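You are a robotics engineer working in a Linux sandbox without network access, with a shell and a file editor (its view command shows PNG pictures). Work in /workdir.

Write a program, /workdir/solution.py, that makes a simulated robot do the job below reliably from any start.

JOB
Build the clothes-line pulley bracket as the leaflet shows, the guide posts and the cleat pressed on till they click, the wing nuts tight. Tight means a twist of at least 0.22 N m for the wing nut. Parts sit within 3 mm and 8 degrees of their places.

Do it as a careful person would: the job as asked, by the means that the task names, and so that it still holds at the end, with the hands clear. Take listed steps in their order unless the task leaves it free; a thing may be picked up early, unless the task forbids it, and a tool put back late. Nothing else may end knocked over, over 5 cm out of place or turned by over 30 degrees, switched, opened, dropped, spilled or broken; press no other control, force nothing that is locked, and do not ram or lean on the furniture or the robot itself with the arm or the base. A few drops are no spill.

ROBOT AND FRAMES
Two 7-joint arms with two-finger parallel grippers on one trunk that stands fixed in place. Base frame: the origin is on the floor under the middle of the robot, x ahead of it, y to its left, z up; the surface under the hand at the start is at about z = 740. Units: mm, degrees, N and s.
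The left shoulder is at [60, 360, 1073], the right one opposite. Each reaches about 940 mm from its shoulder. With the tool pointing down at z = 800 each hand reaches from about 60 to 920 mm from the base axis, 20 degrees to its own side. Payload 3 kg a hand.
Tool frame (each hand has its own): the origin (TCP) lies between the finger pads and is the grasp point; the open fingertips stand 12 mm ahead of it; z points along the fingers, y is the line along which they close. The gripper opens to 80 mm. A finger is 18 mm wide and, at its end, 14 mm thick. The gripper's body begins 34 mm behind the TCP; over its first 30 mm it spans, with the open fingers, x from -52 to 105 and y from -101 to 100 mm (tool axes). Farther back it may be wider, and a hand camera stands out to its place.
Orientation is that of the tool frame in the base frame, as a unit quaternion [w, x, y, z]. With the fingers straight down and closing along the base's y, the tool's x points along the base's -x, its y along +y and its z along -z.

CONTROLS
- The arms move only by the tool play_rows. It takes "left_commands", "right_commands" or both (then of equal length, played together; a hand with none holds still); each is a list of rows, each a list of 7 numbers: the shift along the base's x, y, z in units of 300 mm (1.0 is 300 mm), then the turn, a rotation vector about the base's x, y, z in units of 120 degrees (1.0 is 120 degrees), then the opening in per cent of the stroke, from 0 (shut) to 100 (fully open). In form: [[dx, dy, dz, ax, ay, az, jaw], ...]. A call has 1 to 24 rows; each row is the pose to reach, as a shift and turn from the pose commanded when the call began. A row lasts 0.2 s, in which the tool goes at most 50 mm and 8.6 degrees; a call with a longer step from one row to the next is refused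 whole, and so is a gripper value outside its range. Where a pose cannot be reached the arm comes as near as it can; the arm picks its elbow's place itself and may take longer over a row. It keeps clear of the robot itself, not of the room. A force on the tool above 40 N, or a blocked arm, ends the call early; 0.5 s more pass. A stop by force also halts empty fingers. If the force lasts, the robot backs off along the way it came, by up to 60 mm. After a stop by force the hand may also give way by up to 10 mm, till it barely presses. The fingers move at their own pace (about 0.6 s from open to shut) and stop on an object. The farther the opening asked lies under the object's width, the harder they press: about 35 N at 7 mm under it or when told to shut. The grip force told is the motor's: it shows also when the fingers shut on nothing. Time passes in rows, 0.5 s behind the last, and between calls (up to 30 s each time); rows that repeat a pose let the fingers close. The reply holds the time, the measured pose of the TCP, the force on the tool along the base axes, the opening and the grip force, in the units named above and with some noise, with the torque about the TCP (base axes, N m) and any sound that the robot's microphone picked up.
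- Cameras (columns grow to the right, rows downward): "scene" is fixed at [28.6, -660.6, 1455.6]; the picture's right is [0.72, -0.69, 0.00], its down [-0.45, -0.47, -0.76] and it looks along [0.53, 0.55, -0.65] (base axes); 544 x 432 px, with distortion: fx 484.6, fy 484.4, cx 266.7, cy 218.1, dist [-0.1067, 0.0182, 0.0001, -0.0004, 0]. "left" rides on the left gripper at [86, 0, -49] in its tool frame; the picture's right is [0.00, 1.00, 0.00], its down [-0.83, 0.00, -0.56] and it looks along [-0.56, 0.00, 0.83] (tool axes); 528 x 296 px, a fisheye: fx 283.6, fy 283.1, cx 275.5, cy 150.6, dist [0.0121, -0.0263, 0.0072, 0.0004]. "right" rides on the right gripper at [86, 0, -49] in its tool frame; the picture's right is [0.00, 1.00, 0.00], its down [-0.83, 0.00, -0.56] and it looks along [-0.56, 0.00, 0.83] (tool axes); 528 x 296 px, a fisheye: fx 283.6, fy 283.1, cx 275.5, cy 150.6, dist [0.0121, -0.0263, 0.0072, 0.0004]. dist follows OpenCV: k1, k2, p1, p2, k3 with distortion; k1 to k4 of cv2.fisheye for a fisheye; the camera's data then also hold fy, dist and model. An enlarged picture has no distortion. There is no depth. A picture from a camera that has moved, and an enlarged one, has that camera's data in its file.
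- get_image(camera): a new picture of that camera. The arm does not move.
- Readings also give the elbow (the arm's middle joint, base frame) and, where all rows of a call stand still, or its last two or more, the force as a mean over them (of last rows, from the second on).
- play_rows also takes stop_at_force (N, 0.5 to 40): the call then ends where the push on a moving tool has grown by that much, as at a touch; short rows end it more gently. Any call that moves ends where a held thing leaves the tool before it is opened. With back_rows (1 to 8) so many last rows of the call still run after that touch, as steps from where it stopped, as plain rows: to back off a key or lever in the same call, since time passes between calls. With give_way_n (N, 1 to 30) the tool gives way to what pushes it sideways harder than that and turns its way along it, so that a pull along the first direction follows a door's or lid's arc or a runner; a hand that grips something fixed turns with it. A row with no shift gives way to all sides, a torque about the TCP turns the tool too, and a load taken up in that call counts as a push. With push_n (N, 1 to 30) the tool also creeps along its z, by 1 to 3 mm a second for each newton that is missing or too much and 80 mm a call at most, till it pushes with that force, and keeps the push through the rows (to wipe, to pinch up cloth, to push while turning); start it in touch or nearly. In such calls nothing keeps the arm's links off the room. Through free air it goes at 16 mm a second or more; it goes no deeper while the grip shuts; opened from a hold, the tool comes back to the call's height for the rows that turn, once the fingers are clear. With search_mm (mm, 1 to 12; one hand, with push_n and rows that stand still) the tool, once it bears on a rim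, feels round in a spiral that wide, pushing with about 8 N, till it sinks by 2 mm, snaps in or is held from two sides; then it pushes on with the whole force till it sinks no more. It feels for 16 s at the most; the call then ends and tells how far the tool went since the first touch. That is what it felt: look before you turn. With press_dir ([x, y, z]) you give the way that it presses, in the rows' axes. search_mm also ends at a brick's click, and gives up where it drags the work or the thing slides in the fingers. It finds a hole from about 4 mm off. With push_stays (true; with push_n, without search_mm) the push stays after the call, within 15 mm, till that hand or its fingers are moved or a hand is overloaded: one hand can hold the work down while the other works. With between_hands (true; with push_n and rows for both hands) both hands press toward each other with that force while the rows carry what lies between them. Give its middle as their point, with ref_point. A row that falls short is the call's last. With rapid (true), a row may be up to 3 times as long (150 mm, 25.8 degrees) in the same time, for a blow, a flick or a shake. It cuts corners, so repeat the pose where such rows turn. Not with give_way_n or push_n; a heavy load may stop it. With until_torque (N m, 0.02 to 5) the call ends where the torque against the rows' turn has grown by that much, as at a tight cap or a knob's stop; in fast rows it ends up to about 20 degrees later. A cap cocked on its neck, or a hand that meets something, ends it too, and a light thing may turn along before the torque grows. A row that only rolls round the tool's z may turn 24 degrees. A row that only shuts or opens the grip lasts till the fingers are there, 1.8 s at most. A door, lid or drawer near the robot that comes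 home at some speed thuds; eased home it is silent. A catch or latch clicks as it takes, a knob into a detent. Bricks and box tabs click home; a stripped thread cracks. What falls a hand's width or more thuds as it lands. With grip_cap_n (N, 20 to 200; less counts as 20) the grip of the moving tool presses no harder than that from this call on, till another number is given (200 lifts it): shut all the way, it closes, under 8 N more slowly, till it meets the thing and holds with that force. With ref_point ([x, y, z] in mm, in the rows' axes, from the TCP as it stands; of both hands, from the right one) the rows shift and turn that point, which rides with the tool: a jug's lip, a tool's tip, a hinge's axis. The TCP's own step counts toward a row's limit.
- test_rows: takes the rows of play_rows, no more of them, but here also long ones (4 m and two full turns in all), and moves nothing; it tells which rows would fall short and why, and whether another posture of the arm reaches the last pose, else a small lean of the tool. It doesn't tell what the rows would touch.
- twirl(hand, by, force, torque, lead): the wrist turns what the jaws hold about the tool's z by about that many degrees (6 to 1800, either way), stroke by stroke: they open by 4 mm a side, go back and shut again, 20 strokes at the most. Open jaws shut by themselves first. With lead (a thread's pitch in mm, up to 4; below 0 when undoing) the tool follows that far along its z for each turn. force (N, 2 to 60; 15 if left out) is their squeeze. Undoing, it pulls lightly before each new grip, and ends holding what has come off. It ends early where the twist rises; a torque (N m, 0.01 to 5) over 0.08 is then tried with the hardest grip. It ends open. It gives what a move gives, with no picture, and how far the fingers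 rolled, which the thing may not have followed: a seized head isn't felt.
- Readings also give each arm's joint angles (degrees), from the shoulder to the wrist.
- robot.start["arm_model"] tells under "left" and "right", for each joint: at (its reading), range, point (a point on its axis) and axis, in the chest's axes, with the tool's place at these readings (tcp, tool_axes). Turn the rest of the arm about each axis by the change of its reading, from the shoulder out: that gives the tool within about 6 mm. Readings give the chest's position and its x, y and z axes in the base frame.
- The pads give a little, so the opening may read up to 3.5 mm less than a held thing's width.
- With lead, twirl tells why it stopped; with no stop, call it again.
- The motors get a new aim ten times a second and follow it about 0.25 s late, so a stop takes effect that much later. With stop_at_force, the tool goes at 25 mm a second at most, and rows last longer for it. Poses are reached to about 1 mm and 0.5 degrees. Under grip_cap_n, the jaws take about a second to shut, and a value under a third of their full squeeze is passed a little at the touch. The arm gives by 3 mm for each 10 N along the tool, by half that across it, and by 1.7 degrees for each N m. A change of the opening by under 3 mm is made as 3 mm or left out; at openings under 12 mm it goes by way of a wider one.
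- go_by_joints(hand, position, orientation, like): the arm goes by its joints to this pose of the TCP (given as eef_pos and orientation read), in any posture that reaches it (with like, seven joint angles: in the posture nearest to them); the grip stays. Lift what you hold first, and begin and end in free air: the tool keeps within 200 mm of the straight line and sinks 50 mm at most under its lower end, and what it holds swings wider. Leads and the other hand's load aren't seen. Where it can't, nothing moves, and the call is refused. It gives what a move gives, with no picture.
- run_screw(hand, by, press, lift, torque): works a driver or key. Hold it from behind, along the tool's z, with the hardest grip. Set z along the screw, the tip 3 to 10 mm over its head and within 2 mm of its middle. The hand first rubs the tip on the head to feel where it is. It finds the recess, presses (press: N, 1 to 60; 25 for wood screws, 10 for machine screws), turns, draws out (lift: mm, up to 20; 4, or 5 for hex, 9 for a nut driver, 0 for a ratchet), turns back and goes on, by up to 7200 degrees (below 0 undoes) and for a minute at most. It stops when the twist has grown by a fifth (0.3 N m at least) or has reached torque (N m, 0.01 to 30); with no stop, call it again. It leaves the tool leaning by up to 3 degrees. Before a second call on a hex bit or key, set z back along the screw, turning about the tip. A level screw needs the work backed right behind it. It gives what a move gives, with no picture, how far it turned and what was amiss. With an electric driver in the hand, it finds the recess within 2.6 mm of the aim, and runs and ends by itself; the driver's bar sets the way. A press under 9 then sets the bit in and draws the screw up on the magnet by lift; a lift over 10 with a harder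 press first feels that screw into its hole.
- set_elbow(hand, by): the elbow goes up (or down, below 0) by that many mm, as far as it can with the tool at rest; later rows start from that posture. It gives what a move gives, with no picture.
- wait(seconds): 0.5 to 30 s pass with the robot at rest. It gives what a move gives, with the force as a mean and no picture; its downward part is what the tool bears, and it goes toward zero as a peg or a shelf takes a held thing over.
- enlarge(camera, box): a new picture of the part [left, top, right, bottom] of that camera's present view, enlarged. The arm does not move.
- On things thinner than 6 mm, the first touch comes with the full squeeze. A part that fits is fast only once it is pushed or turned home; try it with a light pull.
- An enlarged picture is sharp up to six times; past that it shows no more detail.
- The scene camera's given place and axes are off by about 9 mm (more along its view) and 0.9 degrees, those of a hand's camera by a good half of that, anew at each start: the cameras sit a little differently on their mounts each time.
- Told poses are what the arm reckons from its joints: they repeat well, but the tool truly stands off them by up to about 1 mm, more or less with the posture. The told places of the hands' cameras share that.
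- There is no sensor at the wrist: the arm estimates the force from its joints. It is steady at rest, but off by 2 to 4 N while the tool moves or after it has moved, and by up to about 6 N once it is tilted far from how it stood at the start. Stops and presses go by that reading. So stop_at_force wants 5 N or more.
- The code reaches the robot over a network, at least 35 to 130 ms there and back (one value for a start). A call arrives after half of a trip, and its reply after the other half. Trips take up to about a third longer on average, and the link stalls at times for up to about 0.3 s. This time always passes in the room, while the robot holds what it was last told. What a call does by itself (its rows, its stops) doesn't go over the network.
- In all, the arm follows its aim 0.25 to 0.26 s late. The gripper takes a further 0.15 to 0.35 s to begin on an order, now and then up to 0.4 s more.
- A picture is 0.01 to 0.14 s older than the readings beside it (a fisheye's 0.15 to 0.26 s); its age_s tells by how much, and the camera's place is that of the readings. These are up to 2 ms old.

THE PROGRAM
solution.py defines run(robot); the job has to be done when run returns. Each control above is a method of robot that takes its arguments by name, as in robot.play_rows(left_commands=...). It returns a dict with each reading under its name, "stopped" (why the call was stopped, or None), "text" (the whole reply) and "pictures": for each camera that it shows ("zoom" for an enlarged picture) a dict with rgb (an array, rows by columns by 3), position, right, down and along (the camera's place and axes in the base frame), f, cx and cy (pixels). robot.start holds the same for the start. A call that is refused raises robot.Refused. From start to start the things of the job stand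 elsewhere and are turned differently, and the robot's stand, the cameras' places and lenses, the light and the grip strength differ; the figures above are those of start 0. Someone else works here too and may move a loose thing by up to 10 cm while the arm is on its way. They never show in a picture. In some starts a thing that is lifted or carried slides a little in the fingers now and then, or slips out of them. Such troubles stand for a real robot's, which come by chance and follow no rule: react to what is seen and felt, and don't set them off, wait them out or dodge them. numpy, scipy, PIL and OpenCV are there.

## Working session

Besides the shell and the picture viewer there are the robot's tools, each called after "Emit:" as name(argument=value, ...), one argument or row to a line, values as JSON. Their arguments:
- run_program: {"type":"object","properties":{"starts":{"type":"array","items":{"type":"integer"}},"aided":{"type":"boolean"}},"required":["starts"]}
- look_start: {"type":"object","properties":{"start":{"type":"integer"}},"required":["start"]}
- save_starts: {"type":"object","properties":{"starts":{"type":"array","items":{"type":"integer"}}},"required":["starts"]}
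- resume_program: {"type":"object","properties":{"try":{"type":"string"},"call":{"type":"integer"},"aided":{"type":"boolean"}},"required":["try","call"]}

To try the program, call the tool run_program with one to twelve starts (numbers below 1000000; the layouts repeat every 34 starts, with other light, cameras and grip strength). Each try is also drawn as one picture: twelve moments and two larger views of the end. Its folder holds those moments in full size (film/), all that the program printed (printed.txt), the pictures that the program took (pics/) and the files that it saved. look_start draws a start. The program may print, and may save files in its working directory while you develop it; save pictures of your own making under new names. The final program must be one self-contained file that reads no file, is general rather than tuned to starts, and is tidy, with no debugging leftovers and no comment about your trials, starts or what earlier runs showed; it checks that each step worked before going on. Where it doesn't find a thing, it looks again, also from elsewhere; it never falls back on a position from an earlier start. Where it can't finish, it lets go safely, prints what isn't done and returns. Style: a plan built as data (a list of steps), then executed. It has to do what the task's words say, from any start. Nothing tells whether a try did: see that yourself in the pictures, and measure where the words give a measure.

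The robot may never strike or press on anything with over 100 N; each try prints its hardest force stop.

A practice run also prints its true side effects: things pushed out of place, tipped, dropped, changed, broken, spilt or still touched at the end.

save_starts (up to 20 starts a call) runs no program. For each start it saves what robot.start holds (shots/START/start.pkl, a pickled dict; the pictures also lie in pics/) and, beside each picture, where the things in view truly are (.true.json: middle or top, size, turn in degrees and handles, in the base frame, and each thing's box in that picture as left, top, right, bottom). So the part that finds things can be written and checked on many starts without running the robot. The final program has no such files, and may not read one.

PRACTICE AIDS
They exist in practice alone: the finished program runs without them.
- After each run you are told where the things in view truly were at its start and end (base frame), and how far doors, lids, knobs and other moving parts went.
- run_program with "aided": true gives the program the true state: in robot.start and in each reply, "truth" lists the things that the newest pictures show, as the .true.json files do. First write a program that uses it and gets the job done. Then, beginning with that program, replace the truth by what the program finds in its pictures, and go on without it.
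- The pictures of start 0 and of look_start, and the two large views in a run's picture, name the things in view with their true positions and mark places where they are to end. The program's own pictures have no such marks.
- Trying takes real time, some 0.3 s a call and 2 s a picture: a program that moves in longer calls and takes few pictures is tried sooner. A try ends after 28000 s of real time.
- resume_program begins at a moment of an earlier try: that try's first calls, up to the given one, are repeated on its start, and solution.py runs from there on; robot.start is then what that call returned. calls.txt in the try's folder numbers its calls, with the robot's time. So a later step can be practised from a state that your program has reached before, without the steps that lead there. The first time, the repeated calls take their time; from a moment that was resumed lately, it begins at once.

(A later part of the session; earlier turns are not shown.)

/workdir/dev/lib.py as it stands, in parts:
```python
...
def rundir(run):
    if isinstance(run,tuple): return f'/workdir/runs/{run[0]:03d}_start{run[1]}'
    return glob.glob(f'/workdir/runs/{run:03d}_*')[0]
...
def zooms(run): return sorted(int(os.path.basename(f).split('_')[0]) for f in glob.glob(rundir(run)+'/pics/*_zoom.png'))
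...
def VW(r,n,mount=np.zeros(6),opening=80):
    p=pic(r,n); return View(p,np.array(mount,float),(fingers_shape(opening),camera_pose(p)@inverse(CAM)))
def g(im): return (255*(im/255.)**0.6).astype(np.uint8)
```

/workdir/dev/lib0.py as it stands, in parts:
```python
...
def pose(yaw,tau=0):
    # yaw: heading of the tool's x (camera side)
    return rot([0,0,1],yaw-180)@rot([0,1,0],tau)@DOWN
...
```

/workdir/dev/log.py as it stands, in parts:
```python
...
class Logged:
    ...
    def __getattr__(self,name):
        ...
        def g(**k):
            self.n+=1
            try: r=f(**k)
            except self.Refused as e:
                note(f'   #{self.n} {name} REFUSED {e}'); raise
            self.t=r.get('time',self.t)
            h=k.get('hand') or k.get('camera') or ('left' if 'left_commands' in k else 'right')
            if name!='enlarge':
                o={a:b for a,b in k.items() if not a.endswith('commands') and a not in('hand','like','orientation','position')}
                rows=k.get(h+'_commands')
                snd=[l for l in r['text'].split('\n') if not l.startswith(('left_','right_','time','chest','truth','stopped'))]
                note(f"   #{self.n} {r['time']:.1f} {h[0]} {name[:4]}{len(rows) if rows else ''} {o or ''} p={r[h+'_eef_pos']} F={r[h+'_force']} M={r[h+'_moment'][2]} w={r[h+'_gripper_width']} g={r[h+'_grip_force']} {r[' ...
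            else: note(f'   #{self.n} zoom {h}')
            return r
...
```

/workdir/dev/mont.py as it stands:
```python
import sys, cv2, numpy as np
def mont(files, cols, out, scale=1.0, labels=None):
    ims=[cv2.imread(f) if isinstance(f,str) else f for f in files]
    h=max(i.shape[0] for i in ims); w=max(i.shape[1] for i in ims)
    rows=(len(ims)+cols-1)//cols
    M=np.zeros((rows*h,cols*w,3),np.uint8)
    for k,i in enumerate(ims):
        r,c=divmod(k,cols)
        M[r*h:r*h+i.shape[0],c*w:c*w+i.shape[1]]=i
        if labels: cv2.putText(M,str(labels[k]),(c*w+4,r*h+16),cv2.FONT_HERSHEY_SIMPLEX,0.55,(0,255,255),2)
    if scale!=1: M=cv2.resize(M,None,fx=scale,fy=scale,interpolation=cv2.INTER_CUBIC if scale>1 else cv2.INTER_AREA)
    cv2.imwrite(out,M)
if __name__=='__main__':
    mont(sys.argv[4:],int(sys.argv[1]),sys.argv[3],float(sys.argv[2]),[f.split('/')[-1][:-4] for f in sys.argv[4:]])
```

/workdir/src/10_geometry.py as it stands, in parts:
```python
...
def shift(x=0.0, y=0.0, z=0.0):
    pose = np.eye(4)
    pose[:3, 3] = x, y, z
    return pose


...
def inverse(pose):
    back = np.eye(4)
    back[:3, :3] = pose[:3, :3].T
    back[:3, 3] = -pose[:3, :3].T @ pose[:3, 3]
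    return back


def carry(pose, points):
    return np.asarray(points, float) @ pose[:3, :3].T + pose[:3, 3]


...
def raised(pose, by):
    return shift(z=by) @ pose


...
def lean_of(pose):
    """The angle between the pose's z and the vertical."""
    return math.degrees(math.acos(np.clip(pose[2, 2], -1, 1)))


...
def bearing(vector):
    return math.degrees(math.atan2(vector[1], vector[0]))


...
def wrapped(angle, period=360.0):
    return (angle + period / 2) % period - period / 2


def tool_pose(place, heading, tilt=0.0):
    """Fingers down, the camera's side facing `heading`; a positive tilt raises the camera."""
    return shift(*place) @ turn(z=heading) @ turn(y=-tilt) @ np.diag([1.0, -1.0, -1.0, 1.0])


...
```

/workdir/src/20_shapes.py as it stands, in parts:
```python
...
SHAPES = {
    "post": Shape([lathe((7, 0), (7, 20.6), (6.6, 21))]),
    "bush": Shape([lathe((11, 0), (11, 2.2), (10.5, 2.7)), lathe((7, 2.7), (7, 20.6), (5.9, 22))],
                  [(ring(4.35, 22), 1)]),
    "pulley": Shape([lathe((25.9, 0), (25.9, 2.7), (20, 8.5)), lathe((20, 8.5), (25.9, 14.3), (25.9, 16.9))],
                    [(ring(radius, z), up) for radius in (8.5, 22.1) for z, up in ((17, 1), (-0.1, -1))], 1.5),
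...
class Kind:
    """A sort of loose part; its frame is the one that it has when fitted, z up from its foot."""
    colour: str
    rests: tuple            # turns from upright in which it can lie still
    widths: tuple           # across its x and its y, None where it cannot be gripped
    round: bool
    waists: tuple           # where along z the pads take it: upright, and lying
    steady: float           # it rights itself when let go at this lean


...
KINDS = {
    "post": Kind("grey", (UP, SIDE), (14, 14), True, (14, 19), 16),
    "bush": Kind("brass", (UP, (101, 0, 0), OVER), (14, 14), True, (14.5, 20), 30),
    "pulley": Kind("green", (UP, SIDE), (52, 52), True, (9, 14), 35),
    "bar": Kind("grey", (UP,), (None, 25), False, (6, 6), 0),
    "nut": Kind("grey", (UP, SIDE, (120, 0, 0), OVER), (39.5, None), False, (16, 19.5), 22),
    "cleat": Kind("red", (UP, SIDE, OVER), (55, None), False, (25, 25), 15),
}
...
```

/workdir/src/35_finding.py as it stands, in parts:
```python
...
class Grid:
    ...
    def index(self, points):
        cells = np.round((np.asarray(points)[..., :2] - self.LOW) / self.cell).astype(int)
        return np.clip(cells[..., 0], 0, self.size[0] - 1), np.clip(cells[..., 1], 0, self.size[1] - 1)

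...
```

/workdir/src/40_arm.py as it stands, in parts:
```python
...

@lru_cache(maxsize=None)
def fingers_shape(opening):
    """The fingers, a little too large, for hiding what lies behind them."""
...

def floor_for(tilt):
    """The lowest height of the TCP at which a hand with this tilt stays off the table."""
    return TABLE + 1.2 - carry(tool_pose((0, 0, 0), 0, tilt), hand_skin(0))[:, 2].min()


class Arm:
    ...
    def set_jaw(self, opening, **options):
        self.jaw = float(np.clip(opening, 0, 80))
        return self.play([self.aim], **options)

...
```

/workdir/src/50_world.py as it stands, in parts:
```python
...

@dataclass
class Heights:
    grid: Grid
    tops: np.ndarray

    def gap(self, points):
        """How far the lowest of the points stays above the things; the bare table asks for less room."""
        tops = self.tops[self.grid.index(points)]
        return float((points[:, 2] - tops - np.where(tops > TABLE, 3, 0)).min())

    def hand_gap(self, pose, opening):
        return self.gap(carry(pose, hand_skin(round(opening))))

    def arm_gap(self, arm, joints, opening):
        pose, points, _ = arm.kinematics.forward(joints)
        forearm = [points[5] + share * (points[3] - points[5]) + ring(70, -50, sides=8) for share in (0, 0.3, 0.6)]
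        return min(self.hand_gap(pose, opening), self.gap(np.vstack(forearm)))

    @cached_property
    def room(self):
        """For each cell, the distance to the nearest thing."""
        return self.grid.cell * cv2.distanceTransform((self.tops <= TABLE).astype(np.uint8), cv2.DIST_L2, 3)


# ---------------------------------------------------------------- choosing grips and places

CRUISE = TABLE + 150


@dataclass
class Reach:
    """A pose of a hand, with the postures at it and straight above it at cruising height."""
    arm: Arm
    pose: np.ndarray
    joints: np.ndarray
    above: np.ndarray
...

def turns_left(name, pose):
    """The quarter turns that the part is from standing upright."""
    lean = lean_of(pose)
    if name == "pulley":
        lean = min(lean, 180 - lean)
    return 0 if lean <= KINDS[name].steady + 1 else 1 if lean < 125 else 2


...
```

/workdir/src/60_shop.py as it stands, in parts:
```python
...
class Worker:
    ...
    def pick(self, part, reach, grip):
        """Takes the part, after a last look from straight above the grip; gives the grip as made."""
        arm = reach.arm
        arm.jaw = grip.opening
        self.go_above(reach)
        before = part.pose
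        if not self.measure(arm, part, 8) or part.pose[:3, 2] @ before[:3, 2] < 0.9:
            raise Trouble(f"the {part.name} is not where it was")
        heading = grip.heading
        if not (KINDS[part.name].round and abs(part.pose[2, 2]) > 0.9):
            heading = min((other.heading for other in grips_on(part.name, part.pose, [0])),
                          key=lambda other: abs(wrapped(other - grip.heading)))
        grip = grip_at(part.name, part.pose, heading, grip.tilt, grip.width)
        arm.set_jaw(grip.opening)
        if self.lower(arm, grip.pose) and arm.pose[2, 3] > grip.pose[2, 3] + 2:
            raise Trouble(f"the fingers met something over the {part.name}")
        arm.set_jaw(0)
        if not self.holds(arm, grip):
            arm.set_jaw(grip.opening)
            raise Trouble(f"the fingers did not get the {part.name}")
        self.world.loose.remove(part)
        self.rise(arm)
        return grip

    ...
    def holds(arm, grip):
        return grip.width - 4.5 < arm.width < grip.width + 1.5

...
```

```bash
cd /workdir; python3 - <<'E'
s=open('src/20_shapes.py').read()
s=s.replace("widths: tuple           # across its x and its y, None where it cannot be gripped","widths: tuple           # between the pads along its x, y and z; None where it cannot be gripped")
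s=s.replace("(14, 14), True, (14, 19)","(14, 14, 21), True, (14, 19)").replace("(14, 14), True, (14.5","(14, 14, 23), True, (14.5").replace("(52, 52), True","(52, 52, 17), True").replace("(None, 25)","(None, 25, None)").replace("(39.5, None)","(39.5, None, 15.5)").replace("(55, None)","(55, None, 25.5)")
open('src/20_shapes.py','w').write(s)
s=open('src/50_world.py').read()
i=s.index("@dataclass\nclass Grip:"); j=s.index("def turns_left")
s=s[:i]+'''@dataclass
class Grip:
    pose: np.ndarray
    heading: float
    tilt: float
    width: float            # between the pads when they hold
    opening: float          # on the way down
    held: np.ndarray        # the part's pose in the tool's frame


def grips_on(name, pose, tilts):
    """Every grip with level jaws on the part."""
    kind, lean = KINDS[name], lean_of(pose)
    waist = kind.waists[0] if lean < 45 else kind.waists[1] if lean < 150 else 7
    if not kind.round:
        closings = [(bearing(pose[:3, axis]), width, waist) for axis, width in enumerate(kind.widths[:2]) if width]
    elif 45 < lean < 135:
        closings = [(bearing(pose[:3, 2]) + 90, kind.widths[0], waist)]
    else:
        closings = [(angle, kind.widths[0], waist) for angle in range(0, 180, 15)]
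    if 75 < lean < 105:
        closings.append((bearing(pose[:3, 2]), kind.widths[2], kind.widths[2] / 2))
    grips = []
    for tilt in tilts:
        for closing, width, along in closings:
            for heading in (wrapped(closing - 90), wrapped(closing + 90)):
                tool = tool_pose(carry(pose, (0, 0, along)), heading, tilt) @ shift(z=-3)
                tool = raised(tool, max(0.0, floor_for(tilt) - tool[2, 3]))
                held = inverse(tool) @ pose
                opening = 2 * np.abs(carry(held, SHAPES[name].corners)[:, 1]).max() + 15
                grips.append(Grip(tool, heading, tilt, width, opening, held))
    return grips


'''+s[j:]
s=s.replace("def floor_for","def floor_for")
open('src/50_world.py','w').write(s)
s=open('src/40_arm.py').read()
s=s.replace("def floor_for","@lru_cache(maxsize=None)\ndef floor_for")
open('src/40_arm.py','w').write(s)
s=open('src/60_shop.py').read()
i=s.index("        heading = grip.heading\n"); j=s.index("        arm.set_jaw(grip.opening)\n        if self.lower")
s=s[:i]+'''        grip = min(grips_on(part.name, part.pose, [grip.tilt]),
                   key=lambda other: abs(wrapped(other.heading - grip.heading)))
'''+s[j:]
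s=s.replace("grip.width + 1.5","grip.width + 2.5").replace("        arm.jaw = grip.opening\n","")
open('src/60_shop.py','w').write(s)
E
bash dev/mk.sh dev/log.py dev/exp2.py; cd dev; python3 t3.py 2 14 11 9| grep -B1 -A1 "no hand"
```

```text
post [839. 201.] to-177    take left h-177 t-10 strain1 put (500.2,184.5,754.6|yaw150.0 lean170.0 to-30) strain20 lean90 0.9
nut [ 750. -362.] to-161no hand can take the nut
0.3
--
post [712. 502.] to-165    take left h-165 t-20 strain18 put (490.6,300.0,762.6|yaw180.0 lean121.0 to180) strain1 lean11 0.4
nut [759. 183.] to-30no hand can take the nut
0.3
```

Emit:
run_program(
  starts=[0,3],
)

```text
start 0: the program ran to its end; ended at 223 s after 140 calls; force stops 0; side effects: none; picture: runs/009_start0/film.png
truly, at the start (base frame, mm): pulley bracket arm middle [492.0, -14.0, 771.0], turned -93.0 degrees; keeper bar middle [619.0, 44.0, 758.0], turned -106.0 degrees; flanged bush middle [405.0, -185.0, 751.0], turned -95.0 degrees; line pulley middle [723.0, 162.0, 748.0], turned 140.0 degrees; flanged bush middle [624.0, -189.0, 751.0], turned -86.0 degrees; line pulley middle [337.0, 192.0, 748.0], turned 87.0 degrees; flanged bush middle [797.0, -433.0, 751.0], turned -66.0 degrees; line pulley middle [653.0, 336.0, 748.0], turned -107.0 degrees; flanged bush middle [391.0, -375.0, 751.0], turned -71.0 degrees; line pulley middle [873.0, 294.0, 748.0], turned 84.0 degrees; wing nut middle [663.0, -358.0, 748.0], turned 154.0 degrees; wing nut middle [665.0, -151.0, 748.0], turned -180.0 degrees; wing nut middle [712.0, -240.0, 748.0], turned 169.0 degrees; wing nut middle [527.0, -379.0, 748.0], turned 92.0 degrees; guide post middle [459.0, 269.0, 747.0], turned -34.0 degrees; guide post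 middle [768.0, 360.0, 747.0], turned 127.0 degrees
truly, at the end (base frame, mm): pulley bracket arm middle [492.0, -14.0, 771.0], turned -93.0 degrees; keeper bar middle [619.0, 44.0, 758.0], turned -106.0 degrees; flanged bush middle [546.0, 23.0, 749.0], turned 63.0 degrees; line pulley middle [347.0, -76.0, 750.0], turned 51.0 degrees; flanged bush middle [495.0, 26.0, 771.0], turned -64.0 degrees; line pulley middle [502.0, 104.0, 768.0], turned 82.0 degrees; flanged bush middle [797.0, -433.0, 751.0], turned -66.0 degrees; line pulley middle [653.0, 336.0, 748.0], turned -107.0 degrees; flanged bush middle [391.0, -375.0, 751.0], turned -71.0 degrees; line pulley middle [873.0, 294.0, 748.0], turned 84.0 degrees; wing nut middle [663.0, -358.0, 748.0], turned 154.0 degrees; wing nut middle [665.0, -151.0, 748.0], turned -180.0 degrees; wing nut middle [712.0, -240.0, 748.0], turned 169.0 degrees; wing nut middle [527.0, -379.0, 748.0], turned 92.0 degrees; guide post middle [464.0, 283.0, 747.0], turned -94.0 degrees; guide post middle [487.0, 349.0, 750.0], turned -90.0 degrees
TROUBLE post the fingers did not get the post
TROUBLE post the post is not where it was
TROUBLE bush the bracket is not where it was
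TROUBLE bush the bracket is not where it was
TROUBLE pulley the bracket is not where it was
TROUBLE pulley the bracket is not where it was
done 223.2

start 3: the program ran to its end; ended at 312 s after 233 calls; force stops 0; side effects: none; picture: runs/009_start3/film.png
truly, at the start (base frame, mm): pulley bracket arm middle [475.0, 138.0, 771.0], turned 94.0 degrees; keeper bar middle [618.0, 110.0, 758.0], turned -105.0 degrees; flanged bush middle [522.0, -150.0, 751.0], turned 107.0 degrees; line pulley middle [827.0, 445.0, 748.0], turned -147.0 degrees; flanged bush middle [759.0, -139.0, 751.0], turned -21.0 degrees; line pulley middle [617.0, 482.0, 748.0], turned -148.0 degrees; flanged bush middle [699.0, 53.0, 751.0], turned -85.0 degrees; line pulley middle [634.0, 333.0, 748.0], turned -165.0 degrees; flanged bush middle [477.0, -174.0, 751.0], turned -174.0 degrees; line pulley middle [427.0, 423.0, 748.0], turned 40.0 degrees; wing nut middle [856.0, -140.0, 748.0], turned -87.0 degrees; wing nut middle [663.0, -129.0, 748.0], turned -145.0 degrees; wing nut middle [579.0, -115.0, 748.0], turned 152.0 degrees; wing nut middle [709.0, -19.0, 748.0], turned 29.0 degrees; guide post middle [542.0, 567.0, 747.0], turned -34.0 degrees; guide post middle [713.0, 312.0, 747.0], turned -28.0 degrees
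truly, at the end (base frame, mm): pulley bracket arm middle [475.0, 138.0, 771.0], turned 93.0 degrees; keeper bar middle [618.0, 110.0, 758.0], turned -105.0 degrees; flanged bush middle [482.0, 20.0, 771.0], turned 78.0 degrees; line pulley middle [827.0, 445.0, 748.0], turned -147.0 degrees; flanged bush middle [759.0, -139.0, 751.0], turned -21.0 degrees; line pulley middle [617.0, 482.0, 748.0], turned -148.0 degrees; flanged bush middle [477.0, 99.0, 771.0], turned -69.0 degrees; line pulley middle [482.0, 19.0, 771.0], turned 136.0 degrees; flanged bush middle [477.0, -174.0, 751.0], turned -174.0 degrees; line pulley middle [477.0, 99.0, 771.0], turned -35.0 degrees; wing nut middle [856.0, -140.0, 748.0], turned -87.0 degrees; wing nut middle [663.0, -129.0, 748.0], turned -145.0 degrees; wing nut middle [579.0, -115.0, 748.0], turned 152.0 degrees; wing nut middle [709.0, -19.0, 748.0], turned 29.0 degrees; guide post middle [475.0, 139.0, 772.0], turned -120.0 degrees; guide post middle [480.0, 60.0, 772.0], turned 163.0 degrees
done 311.9
```

```bash
cd /workdir/runs; cat > ../dev/lg.py <<'E'
import sys,re,glob
f=glob.glob(f'/workdir/runs/{int(sys.argv[1]):03d}_start{sys.argv[2]}/log.txt')[0]
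a,b=(int(sys.argv[3]),int(sys.argv[4])) if len(sys.argv)>3 else (0,-1)
n=0
for l in open(f):
    m=re.match(r'   #(\d+)',l)
    if m: n=int(m[1])
    if (not m and (b<0 or a<=n<=b)) or (m and a<=n<=b):
        l=re.sub(r"Step\(name='(\w+)', x=([-\d.]+).*",r'\1 \2',l)
        print(l.strip().replace(', ',',').replace("'",'').replace('stop_at_force','saf')[:330])
E
python3 ../dev/lg.py 9 3 | tail -n +18; python3 ../dev/lg.py 9 3 34 92
```

```text
bush 0.79 (757.3,-138.2,740.0|yaw0.0 lean0.0 to0)
nut 0.75 (862.9,-141.3,748.4|yaw-91.5 lean90.0 to178)
post 0.61 (507.0,-54.3,747.0|yaw90.8 lean90.0 to1)
post 0.59 (726.9,-511.4,747.0|yaw-178.4 lean90.0 to92)
STEP post -80.0
bracket (469.5,133.4,740.0|yaw93.2 lean0.0 to0) (475.1,139.8,740.0|yaw93.8 lean0.0 to0) 0.9563922375836577
inhand [-0.49  0.84 -0.02  0.11] 0.9128304379983484
bracket (475.0,140.9,740.0|yaw93.8 lean0.0 to0) 0.9489371327209261
goal (480.3,60.0,776.5|yaw-134.4 lean180.0 to0)
above goal 2.2000000000000455
above goal 2.0
above goal 1.6000000000000227
inhand [ 0.1   0.8  -0.54  0.71] 0.8997307955600642
bracket (474.6,140.5,740.0|yaw93.7 lean0.0 to0)
STEP post 0.0
bracket (474.6,140.5,740.0|yaw93.7 lean0.0 to0) (475.4,139.3,740.0|yaw93.8 lean0.0 to0) 0.9391272456495788
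inhand [-0.07 -1.5  -0.01  0.68] 0.94790607082496
bracket (475.0,138.4,740.0|yaw93.7 lean0.0 to0) 0.9156106966665772
goal (475.4,139.3,776.5|yaw150.1 lean180.0 to0)
above goal 2.1000000000000227
above goal 1.7000000000000455
above goal 1.2000000000000455
inhand [ 0.13 -0.89 -0.29  0.22] 0.889144057737747
bracket (475.1,138.4,740.0|yaw93.8 lean0.0 to0)
STEP bush -120.0
bracket (475.1,138.4,740.0|yaw93.8 lean0.0 to0) (474.3,140.8,740.0|yaw93.7 lean0.0 to0) 0.9561337499560536
inhand [-0.32  1.13 -0.35  1.02] 0.9306071198972852
bracket (475.3,140.4,740.0|yaw93.7 lean0.0 to0) 0.9272344976651248
goal (482.1,21.1,777.0|yaw-135.0 lean180.0 to0)
above goal 29.399999999999977
inhand [-0.87  1.49  0.1   2.04] 0.9077598901231032
bracket (474.1,139.8,740.0|yaw93.5 lean0.0 to0)
STEP bush -40.0
bracket (474.1,139.8,740.0|yaw93.5 lean0.0 to0) (474.7,140.5,740.0|yaw93.6 lean0.0 to0) 0.9646387935185776
inhand [-0.75  1.03 -0.02  1.89] 0.9592435595424792
bracket (474.2,140.1,740.0|yaw93.6 lean0.0 to0) 0.9233254271764707
goal (477.2,100.6,777.0|yaw-135.0 lean180.0 to0)
above goal 0.5
inhand [-1.05  0.97  0.02 -0.48] 0.704175274348061
bracket (474.1,139.9,740.0|yaw93.5 lean0.0 to0)
STEP pulley -120.0
bracket (474.1,139.9,740.0|yaw93.5 lean0.0 to0) (474.1,139.2,740.0|yaw93.7 lean0.0 to0) 0.8671752456013244
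inhand [-1.48 -1.29  0.15  0.43] 0.8943182422611304
bracket (474.0,138.6,740.0|yaw93.7 lean0.0 to0) 0.896914473717233
goal (481.9,19.5,774.2|yaw120.2 lean180.0 to0)
above goal 1.599999999999909
inhand [-1.71 -1.05  0.28  0.37] 0.6912866009613531
bracket (474.0,138.8,740.0|yaw93.8 lean0.0 to0)
STEP pulley -40.0
bracket (474.0,138.8,740.0|yaw93.8 lean0.0 to0) (474.2,138.7,740.0|yaw93.8 lean0.0 to0) 0.8636062689322964
inhand [-0.32 -1.07  0.17  0.36] 0.844959336567998
bracket (474.0,138.5,740.0|yaw93.7 lean0.0 to0) 0.9298298090241229
goal (476.8,98.8,774.2|yaw120.0 lean180.0 to0)
above goal 1.6999999999999318
inhand [-0.14 -1.4   0.55  0.34] 0.749945501823664
bracket (473.2,139.4,740.0|yaw93.8 lean0.0 to0)
#34 44.6 l go_b  p=[639.9,194.3,889.9] F=[0.6,-1.0,0.1] M=0.18 w=80.0 g=0.0
#35 zoom left
mounts [array([ 1.5 , 3.83, 1.07, 0.03, 0.61,-0.39]),array([ 3.68, 5.58,-3.83, 0.84, 0.08, 0.22])]
bracket (469.5,133.4,740.0|yaw93.2 lean0.0 to0)
bar 1.0 (616.3,112.6,754.0|yaw75.0 lean0.0 to0)
pulley 0.95 (633.8,333.6,740.0|yaw0.0 lean0.0 to0)
pulley 0.94 (425.8,424.5,740.0|yaw0.0 lean0.0 to0)
pulley 0.94 (616.1,483.6,740.0|yaw0.0 lean0.0 to0)
cleat 0.92 (690.9,-239.9,747.5|yaw40.7 lean90.0 to-49)
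bush 0.9 (519.1,-150.1,740.0|yaw0.0 lean0.0 to0)
nut 0.89 (666.8,-137.1,748.4|yaw-145.5 lean90.0 to124)
bush 0.88 (474.9,-174.7,740.0|yaw0.0 lean0.0 to0)
pulley 0.88 (827.2,446.9,740.0|yaw0.0 lean0.0 to0)
nut 0.87 (571.2,-124.9,748.4|yaw152.2 lean90.0 to62)
bush 0.86 (700.7,55.7,740.0|yaw0.0 lean0.0 to0)
post 0.83 (546.8,577.4,747.0|yaw-35.0 lean90.0 to-125)
post 0.83 (696.4,526.8,747.0|yaw-107.1 lean90.0 to163)
post 0.83 (717.9,322.0,747.0|yaw-28.5 lean90.0 to-119)
nut 0.82 (700.4,-10.8,748.4|yaw33.3 lean90.0 to-57)
bush 0.79 (757.3,-138.2,740.0|yaw0.0 lean0.0 to0)
nut 0.75 (862.9,-141.3,748.4|yaw-91.5 lean90.0 to178)
post 0.61 (507.0,-54.3,747.0|yaw90.8 lean90.0 to1)
post 0.59 (726.9,-511.4,747.0|yaw-178.4 lean90.0 to92)
STEP post -80.0
#36 60.1 l go_b  p=[713.5,312.7,889.8] F=[-0.7,-0.9,-0.7] M=0.19 w=80.0 g=0.1
#37 zoom left
#38 zoom left
#39 63.5 l go_b  p=[707.4,302.6,890.4] F=[0.9,-1.1,0.1] M=0.05 w=80.0 g=0.0
#40 zoom left
#41 zoom left
#42 65.3 l play1  p=[707.4,302.8,890.4] F=[0.9,-1.0,0.3] M=0.06 w=29.4 g=0.1  left joints allow a turn about the tools z of: [310.0,-80.0]
#43 66.7 l play4  p=[707.7,302.7,779.5] F=[0.0,-1.5,0.2] M=0.14 w=29.4 g=0.0  left joints allow a turn about the tools z of: [320.0,-80.0]
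#44 69.3 l play10 {saf: 7.0} p=[707.8,302.6,755.4] F=[-0.5,-1.7,1.5] M=0.11 w=29.4 g=0.1  left joints allow a turn about the tools z of: [320.0,-70.0]
#45 70.4 l play1  p=[707.8,302.6,755.5] F=[-0.5,-1.7,1.5] M=0.12 w=12.8 g=46.8  left joints allow a turn about the tools z of: [320.0,-70.0]
#46 71.6 l play3  p=[708.0,302.7,889.6] F=[0.0,-1.2,-0.4] M=0.08 w=12.8 g=46.6  left joints allow a turn about the tools z of: [310.0,-80.0]
#47 73.7 l go_b  p=[587.7,303.1,980.1] F=[-0.4,0.1,-0.6] M=0.04 w=12.8 g=46.6
#48 77.4 l go_b  p=[340.0,101.8,890.0] F=[0.7,-3.1,-1.5] M=0.17 w=12.8 g=46.4
#49 78.8 l play4  p=[339.5,101.2,786.1] F=[0.2,-2.8,1.3] M=0.15 w=12.8 g=46.7  left joints allow a turn about the tools z of: [220.0,-190.0]
#50 79.8 l play2  p=[340.3,101.4,786.2] F=[-0.7,-3.2,2.0] M=0.06 w=12.8 g=46.8  left joints allow a turn about the tools z of: [220.0,-190.0]
#51 80.8 l play2  p=[340.3,101.4,786.3] F=[-0.7,-3.2,2.0] M=0.05 w=12.8 g=47.1  left joints allow a turn about the tools z of: [220.0,-190.0]
#52 81.7 l play2  p=[340.3,101.4,786.2] F=[-0.8,-3.2,2.0] M=0.04 w=12.8 g=46.7  left joints allow a turn about the tools z of: [220.0,-190.0]
#53 84.3 l play10 {saf: 6} p=[339.6,101.4,763.7] F=[0.3,-3.1,4.9] M=0.4 w=12.8 g=47.4  left joints allow a turn about the tools z of: [220.0,-190.0]
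#54 85.4 l play1  p=[339.5,101.5,762.3] F=[0.0,-4.6,0.9] M=0.2 w=28.8 g=0.0  left joints allow a turn about the tools z of: [220.0,-190.0]
#55 86.6 l play3  p=[340.6,101.5,891.0] F=[0.9,-4.4,-0.3] M=0.23 w=28.8 g=0.0  left joints allow a turn about the tools z of: [200.0,-140.0]
#56 89.3 l go_b  p=[339.5,107.9,890.1] F=[-0.4,-0.7,-1.1] M=0.13 w=28.8 g=0.0
#57 zoom left
#58 zoom left
#59 93.0 l go_b  p=[329.9,520.1,1080.0] F=[0.2,0.5,-0.5] M=0.2 w=28.8 g=0.1
#60 96.5 r go_b  p=[339.2,105.1,890.1] F=[1.2,-1.9,1.4] M=-0.07 w=80.0 g=0.0
#61 zoom right
#62 zoom right
#63 98.2 r play1  p=[339.6,104.7,890.1] F=[1.1,-2.0,1.4] M=-0.06 w=29.4 g=0.0  right joints allow a turn about the tools z of: [160.0,-250.0]
#64 99.6 r play4  p=[339.6,105.2,780.5] F=[0.2,-0.6,1.1] M=0.01 w=29.4 g=0.2  right joints allow a turn about the tools z of: [160.0,-250.0]
#65 100.5 r play2  p=[339.4,105.2,781.6] F=[0.3,-0.1,0.4] M=-0.07 w=29.4 g=0.0  right joints allow a turn about the tools z of: [160.0,-250.0]
#66 101.5 r play2  p=[338.6,104.3,780.4] F=[0.6,0.0,0.6] M=-0.01 w=29.4 g=0.0  right joints allow a turn about the tools z of: [160.0,-250.0]
#67 102.5 r play2  p=[339.0,105.4,781.7] F=[0.5,-0.7,-0.2] M=0.0 w=29.4 g=0.1  right joints allow a turn about the tools z of: [160.0,-250.0]
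#68 105.0 r play10 {saf: 7.0} p=[339.0,105.7,757.7] F=[-1.1,0.6,2.4] M=-0.02 w=29.4 g=0.2  right joints allow a turn about the tools z of: [160.0,-250.0]
#69 106.2 r play1  p=[339.2,105.5,757.7] F=[-0.9,1.2,1.5] M=0.08 w=13.0 g=47.2  right joints allow a turn about the tools z of: [160.0,-250.0]
#70 107.3 r play3  p=[338.9,105.2,889.9] F=[0.2,0.3,-0.1] M=-0.09 w=13.0 g=47.4  right joints allow a turn about the tools z of: [160.0,-250.0]
#71 109.5 r go_b  p=[472.9,54.6,890.3] F=[1.3,-1.0,-0.3] M=-0.03 w=13.0 g=46.4
#72 zoom right
bracket (469.5,133.4,740.0|yaw93.2 lean0.0 to0) (475.1,139.8,740.0|yaw93.8 lean0.0 to0) 0.9563922375836577
#73 zoom right
inhand [-0.49  0.84 -0.02  0.11] 0.9128304379983484
#74 111.8 r play3  p=[480.4,60.6,810.1] F=[-0.4,0.6,0.6] M=-0.08 w=13.0 g=47.0  right joints allow a turn about the tools z of: [150.0,-240.0]
#75 zoom right
bracket (475.0,140.9,740.0|yaw93.8 lean0.0 to0) 0.9489371327209261
goal (480.3,60.0,776.5|yaw-134.4 lean180.0 to0)
#76 113.0 r play2  p=[480.0,60.0,791.3] F=[0.5,0.7,2.7] M=-0.17 w=13.0 g=46.7  right joints allow a turn about the tools z of: [150.0,-240.0]
#77 113.9 r play2  p=[480.9,59.9,791.6] F=[0.6,0.8,2.6] M=-0.04 w=13.0 g=46.8  right joints allow a turn about the tools z of: [150.0,-240.0]
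#78 114.9 r play2  p=[480.1,60.4,791.7] F=[0.4,0.7,2.2] M=-0.04 w=13.0 g=47.1  right joints allow a turn about the tools z of: [150.0,-240.0]
#79 115.9 r play2  p=[480.4,60.2,791.6] F=[0.7,-0.1,1.9] M=0.05 w=13.0 g=47.2  right joints allow a turn about the tools z of: [150.0,-240.0]
#80 117.8 r play7 {saf: 7} p=[480.0,59.7,778.7] F=[0.3,0.8,0.8] M=-0.23 w=13.0 g=46.4 stopped in row 7 (right hand): the force on the tool changed by as much as was asked; the commanded pose now lies on the rows line,as far along as the tool got right joints allow a turn about the tools z of: [150.0,-240.0]
above goal 2.2000000000000455
#81 118.9 r wait {seconds: 0.5} p=[480.0,59.8,778.7] F=[-0.1,-0.1,1.0] M=-0.23 w=13.0 g=47.4
#82 121.1 r play8 {push_n: 15} p=[480.4,60.2,778.5] F=[-2.7,-2.7,13.9] M=-0.16 w=13.0 g=47.2  right joints allow a turn about the tools z of: [150.0,-240.0]
above goal 2.0
#83 123.2 r play8 {push_n: 28} p=[480.7,60.5,778.1] F=[-7.0,-7.0,26.9] M=-0.15 w=13.0 g=47.2  right joints allow a turn about the tools z of: [150.0,-240.0]
above goal 1.6000000000000227
#84 zoom right
inhand [ 0.1   0.8  -0.54  0.71] 0.8997307955600642
#85 125.9 r play1  p=[480.7,60.6,778.4] F=[0.4,-0.5,0.9] M=-0.05 w=29.0 g=0.1  right joints allow a turn about the tools z of: [150.0,-240.0]
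#86 127.2 r play3  p=[479.7,59.3,878.1] F=[0.2,-0.5,0.0] M=-0.2 w=29.0 g=0.0  right joints allow a turn about the tools z of: [150.0,-240.0]
#87 zoom right
bracket (474.6,140.5,740.0|yaw93.7 lean0.0 to0)
STEP post 0.0
#88 131.2 r go_b  p=[329.6,-520.4,1080.0] F=[-0.1,1.1,0.8] M=-0.07 w=29.0 g=0.0
#89 133.8 l go_b  p=[541.1,569.2,889.9] F=[-1.6,-1.4,0.0] M=0.2 w=28.8 g=0.0
#90 zoom left
#91 zoom left
#92 137.2 l go_b  p=[536.4,558.6,889.6] F=[-0.2,-1.3,-2.6] M=0.16 w=28.8 g=0.0
```

```bash
cd /workdir/runs; sed -i "s/if not l.startswith(('left_','right_','time','chest','truth','stopped'))/if not l.startswith(('left_','right_','time','chest','truth','stopped','left joints','right joints'))/" ../dev/log.py; python3 - <<'E'
s=open('/workdir/dev/lg.py').read()
s=s.replace("        print(l","        l=re.sub(r'(left|right) joints allow.*?\\]','',l); l=re.sub(r'; the commanded pose now lies.*?got','',l).replace('the force on the tool changed by as much as was asked','FORCE')\n        print(l")
open('/workdir/dev/lg.py','w').write(s)
E
python3 ../dev/lg.py 9 0 35 100 | grep -v "^bush\|^pulley\|^nut\|^cleat"; python3 ../dev/lg.py 9 3 118 132
```

```text
#35 zoom left
mounts [array([ 2.86,-1.91, 9.34,-0.12, 0.39, 0.3 ]),array([ 5.75,-5.16, 8.57, 0.27, 0.23,-0.18])]
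bracket (488.0,-18.2,740.0|yaw-91.6 lean0.0 to0)
bar 1.0 (612.1,47.2,754.0|yaw73.6 lean0.0 to0)
post 0.79 (457.7,279.2,747.0|yaw-33.2 lean90.0 to-123)
post 0.75 (722.2,74.8,747.0|yaw-116.0 lean90.0 to154)
post 0.74 (768.3,365.1,747.0|yaw-54.3 lean90.0 to-144)
post 0.68 (731.5,427.7,747.0|yaw-34.2 lean90.0 to-124)
post 0.66 (467.5,-165.0,747.0|yaw-3.1 lean90.0 to-93)
post 0.61 (621.0,34.3,747.0|yaw-15.8 lean90.0 to-106)
post 0.6 (699.2,473.9,747.0|yaw66.8 lean90.0 to-23)
post 0.58 (471.2,185.6,747.0|yaw87.0 lean90.0 to-3)
post 0.53 (684.8,54.0,740.0|yaw0.0 lean0.0 to0)
STEP post -80.0
#36 66.2 l go_b  p=[451.8,270.5,890.1] F=[0.8,0.2,1.7] M=0.14 w=80.1 g=0.0
#37 zoom left
#38 zoom left
#39 70.4 l go_b  p=[448.4,264.2,890.4] F=[-0.5,-0.9,1.1] M=-0.07 w=80.1 g=0.1
#40 zoom left
#41 zoom left
#42 72.0 l play1  p=[448.2,264.3,890.3] F=[-0.5,-0.9,1.1] M=-0.06 w=29.1 g=0.1
#43 73.4 l play4  p=[448.7,254.9,780.0] F=[-1.8,-1.5,2.0] M=0.06 w=29.1 g=0.0
#44 76.0 l play10 {saf: 7.0} p=[449.0,255.3,756.5] F=[-0.7,-0.3,2.8] M=-0.07 w=29.1 g=0.0
#45 77.2 l play1  p=[448.9,255.3,756.6] F=[-0.9,-0.3,2.6] M=-0.06 w=0.0 g=25.9
#46 78.5 l play1  p=[449.0,255.3,756.6] F=[-0.9,-0.3,2.7] M=-0.05 w=29.1 g=0.0
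TROUBLE the fingers did not get the post
#47 79.7 l play1  p=[449.0,255.3,756.6] F=[-0.9,-0.3,2.7] M=-0.05 w=60.0 g=0.0
#48 80.9 l play3  p=[448.7,255.2,889.8] F=[-1.0,-1.0,0.3] M=-0.11 w=60.0 g=0.0
STEP post 0.0
#49 84.5 l go_b  p=[712.6,79.5,889.2] F=[-1.9,-0.4,0.9] M=0.01 w=60.0 g=0.1
#50 zoom left
#51 88.2 l go_b  p=[452.7,261.2,889.7] F=[0.0,-0.8,2.1] M=0.04 w=60.0 g=0.0
#52 zoom left
#53 91.8 l go_b  p=[759.4,359.5,889.2] F=[0.0,-1.3,0.1] M=-0.05 w=60.0 g=0.0
#54 zoom left
#55 zoom left
#56 97.3 l go_b  p=[768.2,366.0,889.9] F=[0.2,-2.0,-0.3] M=-0.09 w=60.0 g=0.0
#57 zoom left
#58 zoom left
#59 98.9 l play1  p=[768.3,366.1,890.1] F=[0.2,-2.0,-0.2] M=-0.09 w=29.1 g=0.1
#60 100.3 l play4  p=[776.8,368.4,779.2] F=[-0.4,-1.3,1.2] M=-0.09 w=29.1 g=0.0
#61 101.3 l play2  p=[777.9,369.4,780.1] F=[-0.4,-1.1,0.5] M=-0.01 w=29.1 g=0.0
#62 102.4 l play2  p=[777.8,369.4,780.0] F=[-0.4,-1.1,0.5] M=-0.01 w=29.1 g=0.0
#63 103.4 l play2  p=[777.1,368.5,779.2] F=[0.1,-0.5,1.0] M=-0.05 w=29.1 g=0.0
#64 106.0 l play10 {saf: 7.0} p=[777.2,368.0,755.2] F=[1.0,-2.3,2.4] M=-0.11 w=29.1 g=0.2
#65 107.2 l play1  p=[777.2,368.0,755.1] F=[1.0,-2.2,2.4] M=-0.11 w=12.9 g=34.4
#66 108.4 l play3  p=[776.9,367.9,890.1] F=[-1.1,-1.5,0.1] M=-0.02 w=12.9 g=35.6
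#67 113.6 l go_b  p=[491.0,347.8,889.7] F=[-1.1,-0.1,0.8] M=-0.43 w=12.9 g=35.1
#68 115.0 l play4  p=[490.9,348.2,786.7] F=[-0.3,-1.0,-0.6] M=-0.32 w=12.9 g=35.6
#69 116.0 l play2  p=[490.2,347.4,785.5] F=[-0.4,-0.8,-0.6] M=-0.37 w=12.9 g=35.3
#70 117.0 l play2  p=[491.0,348.1,786.4] F=[-1.0,-1.2,-0.4] M=-0.35 w=12.9 g=34.8
#71 118.0 l play2  p=[490.8,348.0,786.6] F=[-1.2,-1.6,-0.3] M=-0.39 w=12.9 g=35.1
#72 120.8 l play10 {saf: 6} p=[490.1,348.4,765.0] F=[-1.4,-1.3,1.6] M=-0.48 w=12.9 g=35.2 stopped in row 10 (left hand): FORCE
#73 122.0 l play1  p=[490.1,348.4,764.9] F=[-1.3,-1.3,1.3] M=-0.47 w=28.8 g=0.0
#74 123.3 l play3  p=[490.1,348.2,891.1] F=[-0.4,-1.1,0.0] M=-0.51 w=28.8 g=0.1
#75 126.4 l go_b  p=[483.4,348.0,889.9] F=[1.0,-0.6,-0.1] M=-0.1 w=28.8 g=0.1
#76 zoom left
#77 zoom left
#78 132.3 l go_b  p=[481.1,349.1,889.9] F=[-2.3,-1.3,-0.2] M=-0.47 w=28.8 g=0.0
#79 zoom left
#80 zoom left
TROUBLE the post is not where it was
#81 133.8 l play1  p=[481.1,349.2,890.0] F=[-2.4,-1.3,0.0] M=-0.46 w=60.0 g=0.1
STEP bush -120.0
#82 137.3 l go_b  p=[401.0,-185.7,889.4] F=[0.5,0.4,0.7] M=0.17 w=60.0 g=0.0
#83 zoom left
#84 140.8 l go_b  p=[396.6,-181.7,890.3] F=[0.4,-1.2,1.3] M=-0.02 w=60.0 g=0.1
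#85 zoom left
#86 142.3 l play1  p=[396.7,-181.7,890.4] F=[0.4,-1.2,1.5] M=-0.01 w=36.9 g=0.1
#87 143.8 l play4  p=[404.3,-177.6,781.4] F=[-0.6,-0.3,0.8] M=0.01 w=36.9 g=0.1
#88 144.8 l play2  p=[404.9,-176.8,781.8] F=[-0.6,-0.5,0.5] M=0.01 w=36.9 g=0.0
#89 145.8 l play2  p=[404.5,-178.3,781.7] F=[-0.8,0.6,0.1] M=-0.03 w=36.9 g=0.1
#90 146.8 l play2  p=[404.7,-178.1,781.6] F=[-0.7,0.6,0.1] M=-0.03 w=36.9 g=0.0
#91 149.4 l play10 {saf: 7.0} p=[404.9,-176.9,756.9] F=[-0.7,-0.7,1.2] M=0.05 w=36.9 g=0.1
#92 150.6 l play1  p=[404.9,-177.0,757.0] F=[-0.8,-0.7,1.6] M=0.05 w=12.6 g=34.6
#93 151.8 l play3  p=[404.6,-177.6,889.2] F=[0.6,0.5,0.2] M=-0.16 w=12.6 g=34.9
#94 154.3 l go_b  p=[491.8,102.5,890.2] F=[-0.7,-0.8,1.2] M=0.01 w=12.6 g=34.9
#95 zoom left
TROUBLE the bracket is not where it was
#96 156.4 l play1  p=[491.6,102.1,890.3] F=[-0.6,-0.7,1.4] M=-0.01 w=60.3 g=0.0   heard: thud
STEP bush -40.0
#97 159.9 l go_b  p=[329.4,520.0,1080.2] F=[-0.5,-1.5,-0.6] M=0.11 w=60.3 g=0.0
#98 162.9 r go_b  p=[622.5,-188.9,889.6] F=[-0.2,0.0,-0.5] M=0.11 w=80.1 g=0.1
#99 zoom right
#100 165.0 r go_b  p=[617.2,-188.0,889.5] F=[-1.1,-0.3,-0.4] M=-0.21 w=80.1 g=0.0
#118 169.7 l play3  p=[437.5,540.4,889.7] F=[-0.4,-1.6,0.0] M=0.22 w=13.1 g=47.0
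#119 172.2 l go_b  p=[474.4,140.4,890.1] F=[1.6,1.0,1.5] M=0.36 w=13.1 g=46.5
#120 zoom left
bracket (474.6,140.5,740.0|yaw93.7 lean0.0 to0) (475.4,139.3,740.0|yaw93.8 lean0.0 to0) 0.9391272456495788
#121 zoom left
inhand [-0.07 -1.5  -0.01  0.68] 0.94790607082496
#122 173.7 l play3  p=[475.2,139.7,809.1] F=[-0.8,0.1,0.5] M=0.43 w=13.1 g=46.9
#123 zoom left
bracket (475.0,138.4,740.0|yaw93.7 lean0.0 to0) 0.9156106966665772
goal (475.4,139.3,776.5|yaw150.1 lean180.0 to0)
#124 174.9 l play2  p=[475.1,139.4,791.2] F=[-0.4,-0.1,1.4] M=0.37 w=13.1 g=46.5
#125 175.9 l play2  p=[476.0,139.0,791.8] F=[1.2,0.5,-1.0] M=0.2 w=13.1 g=47.2
#126 176.8 l play2  p=[475.1,139.7,791.4] F=[-1.9,-0.5,-0.4] M=0.21 w=13.1 g=46.6
#127 177.8 l play2  p=[475.2,139.8,791.4] F=[0.3,0.7,0.4] M=0.13 w=13.1 g=47.4
#128 179.8 l play7 {saf: 7} p=[475.4,139.0,778.6] F=[0.1,0.2,1.3] M=0.3 w=13.1 g=47.5 stopped in row 7 (left hand): FORCE
above goal 2.1000000000000227
#129 180.9 r wait {seconds: 0.5} p=[330.1,-520.2,1080.2] F=[0.0,0.5,0.2] M=0.04 w=29.0 g=0.1
#130 183.1 l play8 {push_n: 15} p=[475.6,138.9,778.2] F=[-3.3,2.3,13.5] M=0.27 w=13.1 g=47.3
above goal 1.7000000000000455
#131 185.3 l play8 {push_n: 28} p=[475.8,138.7,777.7] F=[-5.0,3.1,26.1] M=0.27 w=13.1 g=47.0
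above goal 1.2000000000000455
#132 zoom left
inhand [ 0.13 -0.89 -0.29  0.22] 0.889144057737747
```

```bash
cd /workdir/dev; python3 - <<'E'
from lib import *
r=(9,3); z=zooms(r); print(z[:30])
L=[1.5,3.83,1.07,0.03,0.61,-0.39]; R=[3.68,5.58,-3.83,0.84,0.08,0.22]
ims=[]
for n,m,o in ((73,R,13),(84,R,13),(121,L,13),(z[3],L,80),(z[2],L,80),(z[7],R,80)):
    v=VW(r,n,m,o); ims.append(g(v.rgb[:,:,::-1]))
mont(ims,3,'a.png',1)
E
```

```text
[3, 4, 7, 8, 12, 13, 15, 16, 19, 21, 23, 26, 28, 32, 35, 37, 39, 42, 45, 46, 48, 49, 70, 71, 75, 76, 88, 89, 91, 102]Traceback (most recent call last):
  File "<stdin>", line 6, in <module>
  File "/workdir/dev/lib.py", line 20, in VW
    p=pic(r,n); return View(p,np.array(mount,float),(fingers_shape(opening),camera_pose(p)@inverse(CAM)))
  File "/workdir/dev/lib.py", line 9, in pic
    f=glob.glob(rundir(run)+f'/pics/{n:03d}_zoom.png')[0]
      ~~~~~~~~~~~~~~~~~~~~~~~~~~~~~~~~~~~~~~~~~~~~~~~~^^^
IndexError: list index out of range
```

View /workdir/dev/a.png

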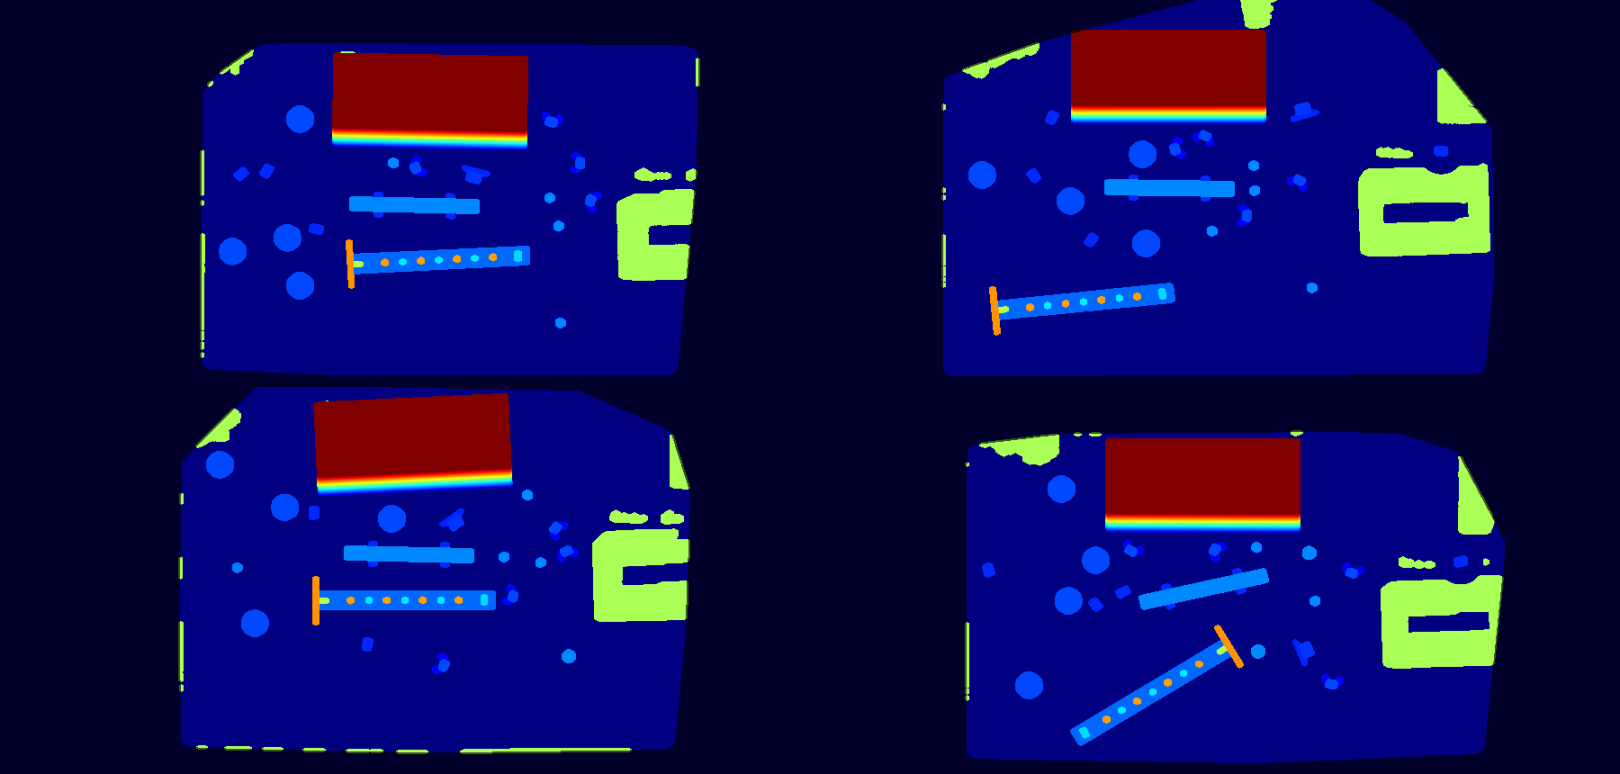

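```bash
cd /workdir/dev; cat >> lib.py <<'E'
import re
def zmap(r):
    calls=[int(m[1]) for m in re.finditer(r'#(\d+) zoom',open(rundir(r)+'/log.txt').read())]
    return dict(zip(calls,zooms(r)))
E
head -c 600 ../runs/009_start3/calls.txt; wc -l ../runs/009_start3/calls.txt; python3 - <<'E'
from lib import *
r=(9,3); z=zooms(r); Z=zmap(r)
L=[1.5,3.83,1.07,0.03,0.61,-0.39]; R=[3.68,5.58,-3.83,0.84,0.08,0.22]
ims=[]
for n,m,o in ((Z[73],R,13),(Z[84],R,13),(Z[121],L,13),(z[3],L,80),(z[2],L,80),(z[7],R,80)):
    v=VW(r,n,m,o); ims.append(g(v.rgb[:,:,::-1]))
mont(ims,3,'a.png',1)
E
```

```text
1 2.1 s go_by_joints
2 4.0 s go_by_joints
3 4.0 s enlarge
4 4.1 s enlarge
5 5.5 s go_by_joints
6 5.6 s enlarge
7 5.7 s enlarge
8 8.1 s go_by_joints
9 10.6 s go_by_joints
10 10.7 s enlarge
11 10.8 s enlarge
12 12.2 s go_by_joints
13 12.2 s enlarge
14 12.3 s enlarge
15 18.7 s go_by_joints
16 18.8 s enlarge
17 21.0 s go_by_joints
18 21.1 s enlarge
19 23.1 s go_by_joints
20 23.2 s enlarge
21 25.4 s go_by_joints
22 25.4 s enlarge
23 28.6 s go_by_joints
24 28.7 s enlarge
25 32.2 s go_by_joints
26 35.1 s go_by_joints
27 35.2 s enlarge
28 37.4 s go_by_joints
29 37.4 s enlarge
30 39.0 s go_by_joints
31233 ../runs/009_start3/calls.txt
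```

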